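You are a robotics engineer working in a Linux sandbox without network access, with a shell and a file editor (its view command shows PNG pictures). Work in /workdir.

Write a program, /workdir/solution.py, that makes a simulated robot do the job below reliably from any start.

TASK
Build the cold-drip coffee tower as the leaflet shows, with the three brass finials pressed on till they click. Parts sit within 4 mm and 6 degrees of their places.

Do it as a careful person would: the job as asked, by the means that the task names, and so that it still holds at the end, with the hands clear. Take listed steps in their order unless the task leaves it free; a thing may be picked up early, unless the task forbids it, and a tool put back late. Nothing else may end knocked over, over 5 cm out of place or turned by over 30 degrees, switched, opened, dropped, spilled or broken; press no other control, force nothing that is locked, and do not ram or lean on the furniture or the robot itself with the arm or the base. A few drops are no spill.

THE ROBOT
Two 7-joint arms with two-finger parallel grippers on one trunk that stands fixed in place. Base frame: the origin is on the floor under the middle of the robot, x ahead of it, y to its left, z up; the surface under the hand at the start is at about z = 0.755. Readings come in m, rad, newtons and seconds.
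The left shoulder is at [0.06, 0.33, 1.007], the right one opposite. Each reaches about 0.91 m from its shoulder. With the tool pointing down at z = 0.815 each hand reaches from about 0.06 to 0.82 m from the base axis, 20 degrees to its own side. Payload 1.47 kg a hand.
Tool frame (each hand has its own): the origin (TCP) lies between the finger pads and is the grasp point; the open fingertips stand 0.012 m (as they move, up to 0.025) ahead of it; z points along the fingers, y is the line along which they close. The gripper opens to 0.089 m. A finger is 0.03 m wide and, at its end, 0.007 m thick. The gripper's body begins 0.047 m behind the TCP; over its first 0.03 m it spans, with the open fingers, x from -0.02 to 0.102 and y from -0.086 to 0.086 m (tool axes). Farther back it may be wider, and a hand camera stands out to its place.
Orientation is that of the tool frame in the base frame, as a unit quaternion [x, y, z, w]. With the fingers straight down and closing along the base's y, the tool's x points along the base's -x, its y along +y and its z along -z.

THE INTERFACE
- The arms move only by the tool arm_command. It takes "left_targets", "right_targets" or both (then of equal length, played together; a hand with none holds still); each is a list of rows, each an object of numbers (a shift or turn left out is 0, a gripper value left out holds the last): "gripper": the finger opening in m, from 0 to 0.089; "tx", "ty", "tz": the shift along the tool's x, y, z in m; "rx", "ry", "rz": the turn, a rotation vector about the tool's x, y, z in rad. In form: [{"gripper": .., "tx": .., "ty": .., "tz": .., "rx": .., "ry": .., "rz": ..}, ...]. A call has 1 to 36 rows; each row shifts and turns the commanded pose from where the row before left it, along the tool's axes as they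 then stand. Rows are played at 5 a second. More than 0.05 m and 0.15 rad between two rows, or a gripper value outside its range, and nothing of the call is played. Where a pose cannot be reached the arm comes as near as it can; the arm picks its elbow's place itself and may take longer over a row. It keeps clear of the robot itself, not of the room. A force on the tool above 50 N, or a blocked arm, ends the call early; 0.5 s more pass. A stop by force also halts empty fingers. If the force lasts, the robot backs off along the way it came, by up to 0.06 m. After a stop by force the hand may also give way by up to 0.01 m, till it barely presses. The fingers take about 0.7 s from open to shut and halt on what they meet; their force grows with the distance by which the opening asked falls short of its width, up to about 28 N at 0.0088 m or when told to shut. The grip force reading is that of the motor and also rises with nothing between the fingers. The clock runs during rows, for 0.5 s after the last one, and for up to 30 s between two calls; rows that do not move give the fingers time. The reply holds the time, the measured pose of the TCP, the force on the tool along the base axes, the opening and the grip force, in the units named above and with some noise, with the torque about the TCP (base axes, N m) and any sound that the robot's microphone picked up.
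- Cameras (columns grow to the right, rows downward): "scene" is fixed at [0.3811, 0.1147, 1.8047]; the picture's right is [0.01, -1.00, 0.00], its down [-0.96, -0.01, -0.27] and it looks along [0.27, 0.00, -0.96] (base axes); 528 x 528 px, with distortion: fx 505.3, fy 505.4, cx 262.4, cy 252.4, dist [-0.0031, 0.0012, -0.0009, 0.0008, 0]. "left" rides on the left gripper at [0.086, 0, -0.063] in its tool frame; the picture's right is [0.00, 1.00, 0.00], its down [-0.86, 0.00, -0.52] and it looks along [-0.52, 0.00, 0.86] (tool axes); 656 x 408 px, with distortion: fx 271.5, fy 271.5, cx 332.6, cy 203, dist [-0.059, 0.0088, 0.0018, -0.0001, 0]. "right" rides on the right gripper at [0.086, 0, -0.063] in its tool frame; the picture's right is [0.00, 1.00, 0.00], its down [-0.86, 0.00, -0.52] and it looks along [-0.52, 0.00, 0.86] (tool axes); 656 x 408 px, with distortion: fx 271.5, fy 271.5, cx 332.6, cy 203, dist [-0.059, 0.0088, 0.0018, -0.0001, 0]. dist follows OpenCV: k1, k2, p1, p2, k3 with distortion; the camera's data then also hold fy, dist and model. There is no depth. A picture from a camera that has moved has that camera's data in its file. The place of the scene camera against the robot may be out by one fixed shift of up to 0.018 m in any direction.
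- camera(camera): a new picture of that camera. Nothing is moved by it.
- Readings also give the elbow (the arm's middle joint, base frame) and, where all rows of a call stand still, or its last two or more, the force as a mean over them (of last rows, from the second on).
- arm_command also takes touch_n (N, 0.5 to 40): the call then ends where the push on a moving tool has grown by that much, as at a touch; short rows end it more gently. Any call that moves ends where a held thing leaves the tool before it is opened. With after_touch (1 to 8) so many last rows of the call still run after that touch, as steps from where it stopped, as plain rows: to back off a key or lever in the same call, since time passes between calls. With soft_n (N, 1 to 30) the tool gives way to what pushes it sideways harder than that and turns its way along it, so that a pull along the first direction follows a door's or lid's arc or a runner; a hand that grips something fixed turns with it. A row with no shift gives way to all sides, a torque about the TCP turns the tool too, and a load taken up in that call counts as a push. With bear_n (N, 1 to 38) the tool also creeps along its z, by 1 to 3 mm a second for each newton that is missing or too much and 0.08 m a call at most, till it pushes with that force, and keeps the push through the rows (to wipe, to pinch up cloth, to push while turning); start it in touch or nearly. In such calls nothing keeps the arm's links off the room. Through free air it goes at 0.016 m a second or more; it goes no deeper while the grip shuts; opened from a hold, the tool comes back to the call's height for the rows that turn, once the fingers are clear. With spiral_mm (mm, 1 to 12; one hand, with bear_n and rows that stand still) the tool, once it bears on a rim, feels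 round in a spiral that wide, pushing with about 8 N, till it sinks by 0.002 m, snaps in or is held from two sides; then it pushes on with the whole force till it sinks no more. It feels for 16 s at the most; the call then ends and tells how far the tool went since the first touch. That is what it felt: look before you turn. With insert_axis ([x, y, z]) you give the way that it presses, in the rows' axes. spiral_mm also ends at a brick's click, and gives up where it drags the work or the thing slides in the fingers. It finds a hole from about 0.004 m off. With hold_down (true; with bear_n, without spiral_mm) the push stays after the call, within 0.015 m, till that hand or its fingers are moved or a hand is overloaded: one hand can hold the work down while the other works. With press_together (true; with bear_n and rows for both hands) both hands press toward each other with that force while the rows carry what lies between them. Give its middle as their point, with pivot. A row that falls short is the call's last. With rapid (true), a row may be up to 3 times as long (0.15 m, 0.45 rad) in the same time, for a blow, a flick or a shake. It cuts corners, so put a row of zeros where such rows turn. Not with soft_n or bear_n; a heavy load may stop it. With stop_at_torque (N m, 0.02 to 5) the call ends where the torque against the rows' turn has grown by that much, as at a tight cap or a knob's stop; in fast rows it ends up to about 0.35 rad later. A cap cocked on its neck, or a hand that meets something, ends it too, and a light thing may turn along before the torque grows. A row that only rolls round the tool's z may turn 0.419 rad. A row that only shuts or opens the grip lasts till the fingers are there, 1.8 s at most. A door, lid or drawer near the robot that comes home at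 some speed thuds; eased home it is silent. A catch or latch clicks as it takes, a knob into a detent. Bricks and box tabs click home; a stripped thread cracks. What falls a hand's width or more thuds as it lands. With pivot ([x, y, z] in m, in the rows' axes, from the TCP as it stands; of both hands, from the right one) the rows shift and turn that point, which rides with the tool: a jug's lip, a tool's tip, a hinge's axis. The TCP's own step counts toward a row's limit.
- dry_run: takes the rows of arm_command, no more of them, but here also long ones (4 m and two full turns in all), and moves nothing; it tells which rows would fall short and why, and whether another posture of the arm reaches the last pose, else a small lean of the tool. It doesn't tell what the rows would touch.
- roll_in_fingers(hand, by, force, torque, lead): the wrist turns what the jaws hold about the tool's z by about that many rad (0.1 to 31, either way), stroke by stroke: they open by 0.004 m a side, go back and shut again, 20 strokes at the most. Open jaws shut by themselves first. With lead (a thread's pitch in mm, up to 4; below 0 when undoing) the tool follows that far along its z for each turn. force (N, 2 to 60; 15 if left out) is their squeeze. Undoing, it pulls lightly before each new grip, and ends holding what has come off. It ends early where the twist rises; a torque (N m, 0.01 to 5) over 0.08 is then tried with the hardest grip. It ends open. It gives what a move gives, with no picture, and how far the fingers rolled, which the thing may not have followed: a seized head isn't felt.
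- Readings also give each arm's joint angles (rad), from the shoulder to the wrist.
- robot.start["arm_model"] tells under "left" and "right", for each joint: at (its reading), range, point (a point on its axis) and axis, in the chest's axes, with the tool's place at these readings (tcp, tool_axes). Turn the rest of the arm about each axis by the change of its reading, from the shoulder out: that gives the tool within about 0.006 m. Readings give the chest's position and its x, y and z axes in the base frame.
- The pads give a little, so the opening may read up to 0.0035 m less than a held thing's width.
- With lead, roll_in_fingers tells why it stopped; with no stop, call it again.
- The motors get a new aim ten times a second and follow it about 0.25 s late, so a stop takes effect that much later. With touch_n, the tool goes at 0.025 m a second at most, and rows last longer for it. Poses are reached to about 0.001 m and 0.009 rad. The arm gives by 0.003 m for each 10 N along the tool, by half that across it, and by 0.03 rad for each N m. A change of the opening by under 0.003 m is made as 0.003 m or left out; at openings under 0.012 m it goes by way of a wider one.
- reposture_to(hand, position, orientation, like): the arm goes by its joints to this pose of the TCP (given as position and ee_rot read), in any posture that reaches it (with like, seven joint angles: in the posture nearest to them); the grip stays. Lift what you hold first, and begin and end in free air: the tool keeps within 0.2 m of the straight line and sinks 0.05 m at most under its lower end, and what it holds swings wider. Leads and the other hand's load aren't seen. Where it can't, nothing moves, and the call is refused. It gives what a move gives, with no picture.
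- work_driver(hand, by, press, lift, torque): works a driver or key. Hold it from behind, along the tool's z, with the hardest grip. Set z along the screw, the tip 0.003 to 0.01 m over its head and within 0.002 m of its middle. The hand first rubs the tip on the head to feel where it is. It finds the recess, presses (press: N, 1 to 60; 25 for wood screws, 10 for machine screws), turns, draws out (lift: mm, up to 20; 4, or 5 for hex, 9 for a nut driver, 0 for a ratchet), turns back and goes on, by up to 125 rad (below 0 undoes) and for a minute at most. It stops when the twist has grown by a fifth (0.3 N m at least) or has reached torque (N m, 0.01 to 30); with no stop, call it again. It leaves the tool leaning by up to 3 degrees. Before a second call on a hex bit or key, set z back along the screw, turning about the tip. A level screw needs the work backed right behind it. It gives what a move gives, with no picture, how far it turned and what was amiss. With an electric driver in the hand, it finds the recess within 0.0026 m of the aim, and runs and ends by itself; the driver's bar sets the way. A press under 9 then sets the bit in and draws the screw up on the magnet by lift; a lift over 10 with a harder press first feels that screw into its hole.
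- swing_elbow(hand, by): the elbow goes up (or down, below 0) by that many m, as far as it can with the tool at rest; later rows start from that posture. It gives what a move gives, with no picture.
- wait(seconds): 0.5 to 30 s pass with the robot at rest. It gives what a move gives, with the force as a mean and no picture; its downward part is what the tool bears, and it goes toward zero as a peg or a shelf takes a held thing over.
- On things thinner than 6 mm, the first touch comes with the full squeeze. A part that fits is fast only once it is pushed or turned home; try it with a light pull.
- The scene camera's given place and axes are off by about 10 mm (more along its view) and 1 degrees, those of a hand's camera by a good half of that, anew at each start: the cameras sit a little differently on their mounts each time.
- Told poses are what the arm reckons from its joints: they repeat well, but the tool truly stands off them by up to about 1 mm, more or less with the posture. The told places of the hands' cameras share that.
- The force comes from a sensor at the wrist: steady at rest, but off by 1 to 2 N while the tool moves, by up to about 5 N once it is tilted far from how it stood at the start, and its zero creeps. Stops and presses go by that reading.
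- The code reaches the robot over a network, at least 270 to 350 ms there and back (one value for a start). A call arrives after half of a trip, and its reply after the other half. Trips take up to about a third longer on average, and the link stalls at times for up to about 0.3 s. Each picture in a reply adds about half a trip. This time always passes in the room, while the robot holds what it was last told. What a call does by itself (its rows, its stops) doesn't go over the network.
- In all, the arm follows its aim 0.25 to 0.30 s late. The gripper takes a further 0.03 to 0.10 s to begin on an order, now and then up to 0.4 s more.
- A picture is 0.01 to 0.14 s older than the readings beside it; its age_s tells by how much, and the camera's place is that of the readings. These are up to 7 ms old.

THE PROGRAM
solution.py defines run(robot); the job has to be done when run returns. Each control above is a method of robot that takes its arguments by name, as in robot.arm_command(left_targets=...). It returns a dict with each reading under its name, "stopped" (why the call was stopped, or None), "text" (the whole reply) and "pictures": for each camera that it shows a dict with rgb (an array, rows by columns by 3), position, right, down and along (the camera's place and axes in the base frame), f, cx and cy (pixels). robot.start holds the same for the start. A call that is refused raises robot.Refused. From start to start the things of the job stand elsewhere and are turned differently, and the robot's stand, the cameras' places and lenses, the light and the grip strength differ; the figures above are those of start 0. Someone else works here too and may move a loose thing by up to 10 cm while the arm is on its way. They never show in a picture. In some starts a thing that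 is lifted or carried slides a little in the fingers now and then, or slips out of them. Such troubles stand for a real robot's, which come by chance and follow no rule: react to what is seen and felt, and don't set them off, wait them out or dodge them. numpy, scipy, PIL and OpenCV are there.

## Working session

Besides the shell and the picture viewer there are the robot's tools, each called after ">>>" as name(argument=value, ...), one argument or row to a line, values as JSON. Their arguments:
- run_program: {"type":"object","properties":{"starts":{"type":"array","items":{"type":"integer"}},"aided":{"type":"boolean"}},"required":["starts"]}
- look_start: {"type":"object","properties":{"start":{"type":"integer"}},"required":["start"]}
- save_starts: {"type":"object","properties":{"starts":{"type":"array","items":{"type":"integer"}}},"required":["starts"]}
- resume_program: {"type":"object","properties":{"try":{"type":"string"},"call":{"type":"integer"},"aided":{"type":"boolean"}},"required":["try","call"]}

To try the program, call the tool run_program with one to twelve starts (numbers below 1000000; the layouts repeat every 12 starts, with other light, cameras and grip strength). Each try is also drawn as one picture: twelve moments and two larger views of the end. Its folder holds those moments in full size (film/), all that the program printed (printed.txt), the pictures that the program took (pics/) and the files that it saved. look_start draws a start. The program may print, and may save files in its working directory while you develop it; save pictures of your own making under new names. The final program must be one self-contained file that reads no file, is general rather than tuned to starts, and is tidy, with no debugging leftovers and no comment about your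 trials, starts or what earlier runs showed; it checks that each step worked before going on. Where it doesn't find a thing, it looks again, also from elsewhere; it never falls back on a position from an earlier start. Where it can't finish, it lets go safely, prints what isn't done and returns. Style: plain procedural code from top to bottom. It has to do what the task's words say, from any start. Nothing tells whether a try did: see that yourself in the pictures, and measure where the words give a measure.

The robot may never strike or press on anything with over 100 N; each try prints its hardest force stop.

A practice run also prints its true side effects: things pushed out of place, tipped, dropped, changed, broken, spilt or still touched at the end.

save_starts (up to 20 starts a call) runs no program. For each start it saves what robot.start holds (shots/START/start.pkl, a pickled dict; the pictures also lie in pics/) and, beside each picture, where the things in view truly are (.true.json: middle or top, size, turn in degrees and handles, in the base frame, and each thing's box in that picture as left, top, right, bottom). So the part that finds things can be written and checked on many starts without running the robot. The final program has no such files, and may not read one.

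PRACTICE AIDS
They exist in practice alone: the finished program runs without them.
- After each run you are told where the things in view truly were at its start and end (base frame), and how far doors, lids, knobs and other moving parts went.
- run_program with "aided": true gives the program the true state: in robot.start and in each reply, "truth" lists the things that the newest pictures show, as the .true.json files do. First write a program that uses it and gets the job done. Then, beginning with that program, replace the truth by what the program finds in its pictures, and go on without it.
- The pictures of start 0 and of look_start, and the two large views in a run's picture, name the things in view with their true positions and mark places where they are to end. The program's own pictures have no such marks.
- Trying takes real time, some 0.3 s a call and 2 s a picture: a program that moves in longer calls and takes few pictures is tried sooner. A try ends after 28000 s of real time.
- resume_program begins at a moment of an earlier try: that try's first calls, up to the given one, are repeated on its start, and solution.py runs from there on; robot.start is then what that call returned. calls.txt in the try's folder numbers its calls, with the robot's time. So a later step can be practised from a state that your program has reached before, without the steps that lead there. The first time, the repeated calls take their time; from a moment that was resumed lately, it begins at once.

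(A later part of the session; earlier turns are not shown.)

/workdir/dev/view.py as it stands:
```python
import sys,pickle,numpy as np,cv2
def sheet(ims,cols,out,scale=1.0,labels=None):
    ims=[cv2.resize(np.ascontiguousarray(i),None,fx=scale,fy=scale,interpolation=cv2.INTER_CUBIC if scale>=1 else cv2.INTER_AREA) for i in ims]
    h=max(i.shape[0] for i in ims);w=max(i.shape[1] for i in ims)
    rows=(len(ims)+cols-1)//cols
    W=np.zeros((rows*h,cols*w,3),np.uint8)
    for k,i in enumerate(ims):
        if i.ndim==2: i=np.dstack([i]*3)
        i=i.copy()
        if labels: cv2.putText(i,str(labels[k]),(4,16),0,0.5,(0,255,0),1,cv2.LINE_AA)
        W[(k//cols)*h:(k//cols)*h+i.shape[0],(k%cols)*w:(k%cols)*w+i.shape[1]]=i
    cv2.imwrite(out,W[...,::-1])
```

```bash
cd /workdir; cut -c1-330 runs/004_start2/printed.txt
```

```text
flip left [0.3517 0.6044 1.0511] err [ 0.3 -0.2  0. ] [-0.006  0.004 -2.349] t 2.0 F [0.0, -0.1, -0.2] w 0.0887 0.1 q [-0.62, -0.27, -0.12, 2.08, -0.04, 1.34, 0.07] {}
move left [0.4501 0.4501 1.0503] err [0.1 0.1 0.3] [0.001 0.001 0.004] t 4.4 F [0.1, 0.7, -0.1] w 0.0887 0.1 q [-0.29, -0.61, -0.07, 2.55, 0.21, 0.71, -0.48] {}
flip right [ 0.4367 -0.1541  1.0236] err [-0.2 -0.2 -0.1] [-0.    -0.    -2.467] t 7.1 F [0.1, 0.0, -0.3] w 0.0887 0.0 q [1.02, -0.25, -0.53, 2.1, -0.13, 1.26, -0.13] {}
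move right [ 0.451  -0.4499  1.05  ] err [1.  0.1 0. ] [-0.002  0.001  0.006] t 9.6 F [-0.3, 0.1, -0.4] w 0.0887 0.1 q [0.51, -0.84, -0.73, 2.52, -0.6, 0.82, 0.12] {}
move right [ 0.5009 -0.2992  1.0008] err [0.9 0.8 0.8] [-0.001  0.001  0.002] t 12.0 F [0.0, -0.3, -0.4] w 0.0887 0.1 q [0.63, -0.51, -0.54, 2.56, -0.59, 0.55, 0.51] {}
still right [ 0.5006 -0.2997  1.0009] err [0.6 0.3 0.9] [-0.001 -0.002  0.004] t 13.1 F [-0.2, -0.2, -0.5] w 0.0887 0.1 q [0.63, -0.52, -0.55, 2.56, -0.59, 0.55, 0.51] {}
still right [ 0.5006 -0.2997  1.0009] err [0.6 0.3 0.9] [-0.001 -0.002  0.004] t 14.1 F [-0.2, -0.3, -0.5] w 0.0887 0.0 q [0.63, -0.52, -0.55, 2.56, -0.59, 0.55, 0.51] {}
still right [ 0.5006 -0.2997  1.0009] err [0.6 0.3 0.9] [-0.001 -0.002  0.004] t 15.1 F [-0.1, -0.3, -0.5] w 0.0887 0.0 q [0.63, -0.52, -0.55, 2.56, -0.59, 0.55, 0.51] {}
ty.5 right [ 0.5006 -0.2997  1.0009] err [0.6 0.3 0.9] [-0.001 -0.002  0.004] t 16.1 F [-0.1, -0.2, -0.6] w 0.0887 0.0 q [0.63, -0.52, -0.55, 2.56, -0.59, 0.55, 0.51] {}
ty.5 right [ 0.5005 -0.3012  1.0007] err [ 0.5 -1.2  0.7] [-0.001 -0.002  0.004] t 17.2 F [-0.2, -0.2, -0.6] w 0.0887 0.1 q [0.63, -0.52, -0.55, 2.56, -0.59, 0.55, 0.51] {}
ty.5 right [ 0.5005 -0.3011  1.0008] err [ 0.5 -1.1  0.8] [-0.001 -0.002  0.004] t 18.2 F [-0.2, -0.1, -0.5] w 0.0887 0.1 q [0.63, -0.52, -0.55, 2.56, -0.59, 0.55, 0.51] {}
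ty.5 right [ 0.5012 -0.3021  1.0009] err [ 1.2 -2.1  0.9] [-0.001 -0.002  0.004] t 19.2 F [-0.2, 0.0, -0.4] w 0.0887 0.1 q [0.63, -0.52, -0.55, 2.56, -0.59, 0.55, 0.5] {}
ty-.5 right [ 0.5007 -0.3011  1.0008] err [ 0.7 -1.1  0.8] [-0.001 -0.002  0.004] t 20.2 F [-0.2, -0.3, -0.5] w 0.0887 0.1 q [0.63, -0.52, -0.55, 2.56, -0.59, 0.55, 0.51] {}
ty-.5 right [ 0.5007 -0.3011  1.0009] err [ 0.7 -1.1  0.9] [-0.001 -0.002  0.004] t 21.3 F [-0.3, -0.3, -0.4] w 0.0887 0.1 q [0.63, -0.52, -0.55, 2.56, -0.59, 0.55, 0.51] {}
ty-.5 right [ 0.5007 -0.3011  1.0009] err [ 0.7 -1.1  0.9] [-0.001 -0.002  0.004] t 22.3 F [-0.3, -0.3, -0.3] w 0.0887 0.1 q [0.63, -0.52, -0.55, 2.56, -0.59, 0.55, 0.51] {}
ty-.5 right [ 0.5009 -0.2998  1.0007] err [0.9 0.2 0.7] [-0.001 -0.002  0.004] t 23.3 F [-0.1, -0.5, -0.2] w 0.0887 0.1 q [0.63, -0.52, -0.54, 2.56, -0.59, 0.55, 0.51] {}
ry right [ 0.5008 -0.2999  1.0006] err [0.8 0.1 0.6] [-0.001 -0.002  0.004] t 24.3 F [0.0, -0.5, -0.3] w 0.0887 0.1 q [0.63, -0.52, -0.54, 2.56, -0.59, 0.55, 0.51] {}
ry right [ 0.5008 -0.2999  1.0007] err [0.8 0.1 0.7] [ 0.005 -0.01  -0.005] t 25.4 F [0.0, -0.3, -0.1] w 0.0887 0.0 q [0.62, -0.52, -0.54, 2.57, -0.6, 0.54, 0.52] {}
ry right [ 0.5007 -0.3     1.0007] err [0.7 0.  0.7] [-0.    -0.014 -0.006] t 26.4 F [-0.2, -0.4, -0.2] w 0.0887 0.2 q [0.62, -0.52, -0.53, 2.57, -0.61, 0.53, 0.53] {}
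ry- right [ 0.5007 -0.2998  1.0006] err [0.7 0.2 0.6] [-0.    -0.014 -0.006] t 27.4 F [-0.1, -0.2, -0.2] w 0.0887 0.0 q [0.62, -0.52, -0.53, 2.57, -0.61, 0.53, 0.53] {}
ry- right [ 0.5007 -0.2998  1.0006] err [0.7 0.2 0.6] [ 0.005 -0.008 -0.005] t 28.4 F [0.0, -0.2, -0.5] w 0.0887 0.1 q [0.62, -0.52, -0.54, 2.57, -0.6, 0.54, 0.52] {}
ry- right [ 0.5008 -0.2997  1.0007] err [0.8 0.3 0.7] [-0.001 -0.002 -0.004] t 29.4 F [-0.2, -0.3, -0.2] w 0.0887 0.0 q [0.63, -0.52, -0.54, 2.56, -0.59, 0.55, 0.52] {}
move right [ 0.45   -0.4505  1.0493] err [ 0.  -0.5 -0.7] [ 0.002 -0.    -0.001] t 31.4 F [-0.1, -0.2, -0.5] w 0.0887 0.0 q [0.5, -0.84, -0.73, 2.52, -0.6, 0.81, 0.13] {}
move left [0.5694 0.0262 0.977 ] err [-1.7 -1.5  0.3] [-0.006 -0.006 -0.003] t 34.5 F [-0.2, 0.4, 0.1] w 0.0887 0.2 q [0.03, 0.11, 0.51, 2.12, -0.12, 0.38, 0.09] {}
move left [0.6161 0.0112 0.9611] err [-0.3  0.5  0.2] [0.004 0.002 0.001] t 37.4 F [0.1, 0.5, -0.2] w 0.0887 0.0 q [0.35, 0.49, 0.31, 1.47, -0.41, 1.08, 1.12] {}
move left [ 0.6082 -0.0033  0.9617] err [0.4 0.6 0.8] [-0.001 -0.003 -0.001] t 41.5 F [0.1, -0.1, 0.0] w 0.0887 0.1 q [-0.11, 0.6, 0.8, 1.48, -0.26, 1.04, -0.75] {}
move left [0.4914 0.075  0.9317] err [ 0.1  0.1 -0. ] [ 0.006  0.004 -0.   ] t 44.7 F [0.0, 0.7, 0.3] w 0.0887 0.0 q [-0.74, 0.47, 1.47, 2.72, 0.52, -0.85, -0.7] {}
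move left [0.5311 0.014  0.9295] err [ 0.9 -0.4 -0.5] [-0.001 -0.004  0.   ] t 47.2 F [-0.1, 1.0, -0.1] w 0.0887 0.1 q [0.12, 0.58, 0.99, 1.95, 1.56, -0.98, -1.24] {}
move left [0.5619 0.0707 0.9299] err [-1.1  0.8 -0.1] [-0.004 -0.001  0.001] t 50.1 F [0.1, 0.3, -0.1] w 0.0887 0.0 q [-0.34, 0.14, 0.82, 2.25, 1.24, 0.29, -1.66] {}
move left [0.571  0.0276 0.9302] err [ 0.1 -0.2  0.2] [ 0.    -0.     0.003] t 52.5 F [-0.1, 0.6, 0.3] w 0.0887 0.0 q [0.35, 0.18, 0.18, 2.17, -0.1, 0.26, 0.08] {}
move left [0.6044 0.0068 0.9292] err [-0.2 -1.  -0.8] [-0.001  0.002 -0.005] t 54.6 F [0.0, 0.3, 0.0] w 0.0887 0.1 q [0.38, 0.46, 0.19, 1.59, -0.1, 0.92, 0.06] {}
move left [0.6051 0.0059 0.9311] err [ 0.4 -0.1  1.1] [-0.001 -0.     0.   ] t 57.8 F [0.3, 0.0, -0.1] w 0.0887 0.0 q [0.64, 0.55, -0.07, 1.41, -0.14, 1.13, 1.33] {}
move left [0.6067 0.0093 0.9295] err [ 0.4  0.7 -0.5] [-0.003 -0.     0.002] t 62.9 F [-0.1, -0.5, -0.1] w 0.0887 0.1 q [0.18, 0.58, 0.4, 1.41, -0.06, 1.12, -1.22] {}
move left [0.5053 0.007  1.    ] err [-0.7  0.   0. ] [ 0.005 -0.002 -0.   ] t 66.4 F [0.1, 0.5, -0.1] w 0.0887 0.1 q [0.24, -0.08, 0.39, 2.24, -0.07, 0.43, 0.16] {}
move left [0.4496 0.4499 1.0508] err [-0.4 -0.1  0.8] [0.001 0.001 0.002] t 69.4 F [0.2, 0.2, -0.1] w 0.0887 0.0 q [-0.07, -0.64, -0.26, 2.55, 0.01, 0.7, -0.33] {}
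move right [ 0.5705 -0.0127  0.9776] err [-1.   1.6  0.9] [0.006 0.003 0.006] t 72.6 F [-0.3, 0.0, -0.2] w 0.0887 0.1 q [1.16, 0.15, -0.62, 2.08, 0.21, 0.4, -0.15] {}
move right [0.6073 0.0161 0.9606] err [-0.3 -1.8 -0.3] [-0.001  0.001 -0.003] t 75.5 F [-0.3, -0.4, -0.2] w 0.0887 0.1 q [0.8, 0.53, -0.41, 1.43, 0.47, 1.11, -1.15] {}
move right [0.6164 0.0036 0.961 ] err [-0.1  0.1  0.1] [ 0.003 -0.005  0.002] t 79.5 F [0.0, -0.4, -0.1] w 0.0887 0.1 q [1.23, 0.66, -0.87, 1.44, 0.34, 1.07, 0.7] {}
move right [ 0.4926 -0.0621  0.932 ] err [0.  0.9 0.3] [-0.004  0.002 -0.001] t 82.8 F [-0.3, -0.5, -0.5] w 0.0887 0.1 q [1.71, 0.28, -1.27, 2.72, -0.32, -0.77, 0.42] {}
move right [ 0.5641 -0.0574  0.9302] err [-0.1 -0.7  0.2] [ 0.002 -0.002 -0.001] t 85.1 F [-0.5, -0.5, -0.1] w 0.0887 0.0 q [0.86, 0.53, -0.84, 1.92, -1.63, -0.9, 1.26] {}
move right [ 0.5305 -0.0017  0.9297] err [ 0.2  0.2 -0.3] [0.001 0.004 0.001] t 88.0 F [-0.4, -0.7, -0.5] w 0.0887 0.1 q [1.77, 0.97, -1.57, 1.88, -1.95, -0.63, 2.86] {}
move right [ 0.5721 -0.0153  0.9304] err [ 0.8 -0.9  0.4] [-0.001 -0.002 -0.001] t 90.3 F [-0.6, -0.7, -0.4] w 0.0887 0.1 q [1.24, 0.83, -1.24, 1.54, -1.95, -0.94, 2.33] {}
move right [ 0.5916 -0.0018  0.9299] err [-13.   -7.9  -0.1] [ 0.062 -0.106 -0.002] t 92.3 F [-0.1, -0.3, -0.4] w 0.0887 0.1 q [0.78, 1.27, -1.54, 0.55, -1.67, -1.52, 2.82] {'right hand out of reach, approached as far as the arm can': 'row 3 (row 3: the arm is stretched; short by 0.015 m and 0.122 rad)'}
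move right [ 0.5915 -0.0013  0.9303] err [-14.8  -6.7   0.3] [ 0.122 -0.052 -1.15 ] t 93.8 F [-0.3, -0.8, -0.4] w 0.0887 0.1 q [0.77, 1.27, -1.52, 0.53, -1.66, -1.53, 2.75] {'right hand out of reach, approached as far as the arm can': 'row 1 (row 1: the arm is stretched; short by 0.002 m and 0.07 rad)'}
move right [ 0.5907 -0.0022  0.9301] err [-14.  -10.2   0.1] [-0.011 -0.124  1.226] t 95.2 F [-0.3, -0.2, -0.2] w 0.0887 0.0 q [0.75, 1.28, -1.56, 0.48, -1.64, -1.54, 2.84] {'right hand out of reach, approached as far as the arm can': 'row 1 (row 1: the arm is stretched; short by 0.003 m and 0.07 rad)'}
move right [0.5056 0.0076 1.0002] err [-0.4  0.6  0.2] [ 0.001 -0.004 -0.006] t 97.6 F [-0.3, -0.1, -0.3] w 0.0887 0.0 q [1.53, 1.06, -1.75, 1.64, -1.73, -1.29, 2.38] {}
move right [0.4549 0.0067 0.7895] err [-1.1 -0.3 -0.5] [ 0.001  0.002 -0.002] t 100.0 F [-0.2, -0.4, -0.2] w 0.0887 0.1 q [1.29, 1.34, -1.36, 1.34, -1.84, -1.43, 2.59] {}
move right [0.4569 0.0068 0.7679] err [ 0.9 -0.2  7.9] [ 0.002  0.001 -0.002] t 103.8 F [-0.4, -0.5, 0.6] w 0.0887 0.1 q [1.28, 1.37, -1.34, 1.33, -1.82, -1.4, 2.59] {'stopped': "stopped in row 13 (right hand): the force on the tool changed by as much as was asked; the commanded pose now lies on the row's line, as far along as t
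move right [0.4556 0.0078 0.7895] err [-0.4  0.8 -0.5] [0.001 0.002 0.006] t 105.5 F [0.2, -0.5, -0.3] w 0.07 0.1 q [1.28, 1.34, -1.36, 1.32, -1.85, -1.43, 2.59] {}
move right [0.4567 0.0073 0.7741] err [ 0.7  0.3 14.1] [0.    0.    0.002] t 108.8 F [-0.3, 0.0, 0.2] w 0.07 0.1 q [1.28, 1.36, -1.34, 1.33, -1.84, -1.4, 2.59] {'stopped': "stopped in row 10 (right hand): the force on the tool changed by as much as was asked; the commanded pose now lies on the row's line, as far along as the too
move right [0.4553 0.0061 0.7898] err [-0.7 -0.9 -0.2] [0.    0.    0.002] t 110.4 F [0.0, -0.5, -0.1] w 0.056 0.0 q [1.29, 1.33, -1.35, 1.34, -1.86, -1.42, 2.59] {}
move right [0.4563 0.0066 0.7773] err [ 0.3 -0.4 17.3] [0.    0.    0.002] t 113.4 F [-0.2, -0.5, 0.7] w 0.056 0.0 q [1.28, 1.35, -1.34, 1.33, -1.85, -1.4, 2.59] {'stopped': "stopped in row 9 (right hand): the force on the tool changed by as much as was asked; the commanded pose now lies on the row's line, as far along as the to
move right [0.4554 0.0076 0.79  ] err [-0.6  0.6  0. ] [0.    0.    0.002] t 115.0 F [0.0, -0.2, 0.0] w 0.04 0.0 q [1.29, 1.33, -1.35, 1.33, -1.86, -1.42, 2.59] {}
move right [0.4559 0.0071 0.7796] err [-0.1  0.1 19.6] [0.    0.    0.002] t 117.8 F [-0.1, -0.3, 0.5] w 0.04 0.0 q [1.28, 1.34, -1.34, 1.33, -1.85, -1.4, 2.59] {'stopped': "stopped in row 7 (right hand): the force on the tool changed by as much as was asked; the commanded pose now lies on the row's line, as far along as the too
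move right [0.4556 0.0069 0.79  ] err [-0.4 -0.1  0. ] [ 0.     0.    -0.006] t 119.4 F [-0.4, -0.3, -0.4] w 0.028 0.1 q [1.29, 1.33, -1.35, 1.33, -1.86, -1.42, 2.6] {}
move right [0.4558 0.0066 0.7804] err [-0.2 -0.4 20.4] [ 0.     0.    -0.006] t 122.1 F [-0.3, -0.5, 0.4] w 0.028 0.1 q [1.28, 1.34, -1.34, 1.33, -1.86, -1.4, 2.6] {'stopped': "stopped in row 7 (right hand): the force on the tool changed by as much as was asked; the commanded pose now lies on the row's line, as far along as the 
move right [0.4562 0.0072 0.7896] err [ 0.2  0.2 -0.4] [0.    0.    0.002] t 123.7 F [-0.3, -0.2, -0.3] w 0.018 0.0 q [1.28, 1.33, -1.34, 1.32, -1.87, -1.42, 2.6] {}
move right [0.4566 0.0073 0.7805] err [ 0.6  0.3 20.5] [0.    0.    0.002] t 126.4 F [-0.2, -0.6, 0.5] w 0.018 0.0 q [1.28, 1.34, -1.33, 1.32, -1.86, -1.4, 2.59] {'stopped': "stopped in row 7 (right hand): the force on the tool changed by as much as was asked; the commanded pose now lies on the row's line, as far along as the to
move right [0.4559 0.007  0.7901] err [-0.1  0.   0.1] [0.    0.    0.002] t 128.0 F [-0.2, -0.4, -0.2] w 0.0 22.7 q [1.28, 1.32, -1.34, 1.33, -1.87, -1.42, 2.6] {}
move right [0.4554 0.0072 0.7797] err [-0.6  0.2 19.7] [0.    0.    0.002] t 130.9 F [-0.1, -0.5, 0.3] w 0.0 22.5 q [1.28, 1.34, -1.33, 1.33, -1.86, -1.4, 2.59] {'stopped': "stopped in row 8 (right hand): the force on the tool changed by as much as was asked; the commanded pose now lies on the row's line, as far along as the too
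move right [0.456  0.0065 0.7948] err [ 0.  -0.5 -0.2] [-0.001 -0.001  0.   ] t 132.7 F [-0.2, -0.4, -0.2] w 0.018 0.1 q [1.51, 1.19, -1.38, 1.77, -1.73, -1.13, 2.35] {}
move right [0.4559 0.007  0.7835] err [-0.1  0.  23.5] [-0.002  0.001  0.   ] t 135.1 F [-0.4, -0.4, 0.5] w 0.018 0.1 q [1.5, 1.2, -1.35, 1.78, -1.71, -1.11, 2.34] {'stopped': "stopped in row 8 (right hand): the force on the tool changed by as much as was asked; the commanded pose now lies on the row's line, as far along as the 
move right [0.4564 0.0072 0.795 ] err [0.4 0.2 0. ] [ 0.002 -0.001 -0.005] t 136.9 F [-0.3, -0.4, 0.0] w 0.018 0.1 q [1.69, 1.07, -1.38, 2.16, -1.38, -0.88, 1.96] {}
move right [0.4559 0.0069 0.7848] err [-0.1 -0.1 24.8] [ 0.002 -0.001 -0.005] t 139.2 F [-0.4, -0.5, -0.2] w 0.018 0.1 q [1.68, 1.08, -1.35, 2.17, -1.34, -0.87, 1.93] {'stopped': "stopped in row 7 (right hand): the force on the tool changed by as much as was asked; the commanded pose now lies on the row's line, as far along as t
move right [0.4557 0.0064 0.795 ] err [-0.3 -0.6  0. ] [-0.005  0.001  0.002] t 141.0 F [-0.6, -0.4, -0.3] w 0.018 0.0 q [1.83, 1.19, -1.35, 2.44, -0.78, -0.95, 1.56] {}
move right [0.4566 0.0068 0.7839] err [ 0.6 -0.2 23.9] [-0.005  0.001  0.002] t 143.4 F [-0.8, -0.5, 0.4] w 0.018 0.0 q [1.82, 1.23, -1.32, 2.44, -0.74, -0.97, 1.56] {'stopped': "stopped in row 8 (right hand): the force on the tool changed by as much as was asked; the commanded pose now lies on the row's line, as far along as th
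move right [0.4546 0.0072 0.9494] err [-1.4  0.2 -0.6] [ 0.003 -0.004  0.003] t 145.2 F [-0.4, -0.5, -0.2] w 0.0887 0.0 q [1.79, 0.91, -1.67, 1.95, -1.83, -1.02, 2.3] {}
move right [ 0.4499 -0.45    1.0507] err [-0.1  0.   0.7] [-0.001  0.003 -0.002] t 148.4 F [-0.2, -0.3, -0.5] w 0.0887 0.1 q [1.31, 0.44, -2.14, 2.06, -2.27, -1.08, 2.0] {}
move left [0.4744 0.1188 1.1039] err [-0.3 -0.1  0.3] [ 0.003  0.003 -0.002] t 152.0 F [-0.1, 0.4, 0.3] w 0.0887 0.0 q [1.67, -1.63, -1.34, 2.64, 0.3, 0.13, -1.67] {}
move right [ 0.5126 -0.0889  1.0321] err [ -7.4 -38.9   2.1] [ 0.009 -0.053 -0.023] t 155.1 F [-0.2, 0.2, -0.2] w 0.0887 0.0 q [0.83, 0.87, -1.02, 0.82, -2.42, -1.66, 3.06] {'right hand out of reach, approached as far as the arm can': 'row 10 (row 10: joint 6, 7 at its end (1 is at the shoulder); short by 0.04 m and 0.052 rad)'}
grip 0.020 right [ 0.5127 -0.089   1.0321] err [ 0.1 -0.1  0. ] [0. 0. 0.] t 157.6 F [-0.3, 0.0, -0.2] w 0.0195 0.1 q [0.83, 0.87, -1.02, 0.82, -2.42, -1.66, 3.06] {}
move right [ 0.5139 -0.075   1.0309] err [ -6.1 -25.    0.9] [ 0.04  -0.03  -0.996] t 159.9 F [0.0, -0.3, 0.4] w 0.0195 0.0 q [0.55, 0.85, -0.14, 0.59, -3.04, -1.65, 2.78] {'right hand out of reach, approached as far as the arm can': 'row 5 (row 5: joint 5, 6 at its end (1 is at the shoulder); short by 0.003 m and 0.07 rad)'}
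grip 0.056 right [ 0.5129 -0.0758  1.031 ] err [-1.  -0.8  0.1] [0.001 0.003 0.002] t 162.2 F [0.0, -0.3, 0.0] w 0.0555 0.1 q [0.55, 0.84, -0.14, 0.61, -3.04, -1.65, 2.78] {}
grip 0.089 right [ 0.5129 -0.0758  1.031 ] err [0. 0. 0.] [0. 0. 0.] t 164.4 F [0.0, -0.3, 0.0] w 0.0887 0.0 q [0.55, 0.84, -0.14, 0.61, -3.04, -1.65, 2.78] {}
move right [ 0.5131 -0.0729  1.0306] err [ -6.9 -22.9   0.6] [-0.034 -0.044  1.879] t 166.3 F [-0.2, -0.1, 0.0] w 0.0887 0.0 q [0.57, 0.87, -0.21, 0.57, -2.99, -1.66, 3.03] {'right hand out of reach, approached as far as the arm can': 'row 3 (row 3: joint 5, 6, 7 at its end (1 is at the shoulder); short by 0.003 m and 0.14 rad)'
```

View /workdir/runs/004_start2/film.png

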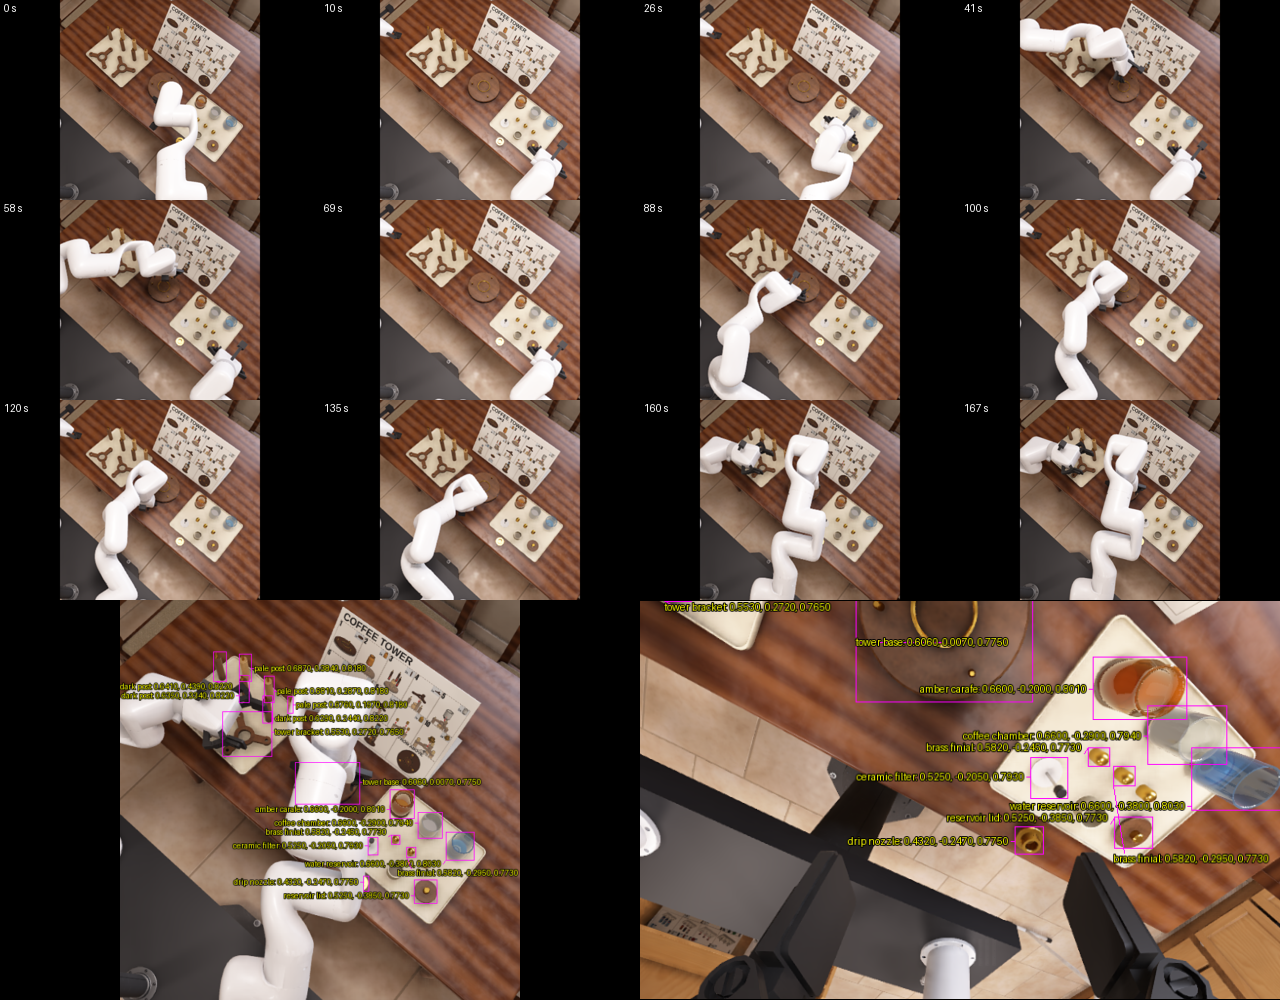

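```bash
cd /workdir; python3 -c "
import sys; sys.path.insert(0,'dev')
from view import *
P=pickle.load(open('runs/004_start2/pics.pkl','rb'))
print([(p['cam'],p['tag']) for p in P])
Q=[p for p in P if p['tag'] in('park','cal0','cal1','cal3','cal6','cal7') ]
sheet([p['pic']['rgb'] for p in Q],3,'v/a.png',1,[p['cam']+p['tag'] for p in Q])
Q=[p for p in P if p['tag'][0] in 'w' or p['tag'][:4] in ('side','fron','back') ]
sheet([p['pic']['rgb'] for p in Q][1:],3,'v/b.png',1,[p['cam']+p['tag'] for p in Q][1:])
"
```

```text
[('left', 'park'), ('right', 'park'), ('scene', 'scene'), ('left', 'cal0'), ('left', 'cal1'), ('left', 'cal2'), ('left', 'cal3'), ('left', 'cal4'), ('left', 'cal5'), ('left', 'cal6'), ('left', 'cal7'), ('left', 'cal8'), ('left', 'cal9'), ('right', 'cal0'), ('right', 'cal1'), ('right', 'cal2'), ('right', 'cal3'), ('right', 'cal4'), ('right', 'cal5'), ('right', 'cal6'), ('right', 'cal7'), ('right', 'cal8'), ('right', 'cal9'), ('right', 'w0.089'), ('right', 'w0.070'), ('right', 'w0.056'), ('right', 'w0.040'), ('right', 'w0.028'), ('right', 'w0.018'), ('right', 'w0.000'), ('left', 'side89'), ('left', 'side20'), ('left', 'front20'), ('left', 'front56'), ('left', 'front89'), ('left', 'back89'), ('scene', 'scene2')]
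```

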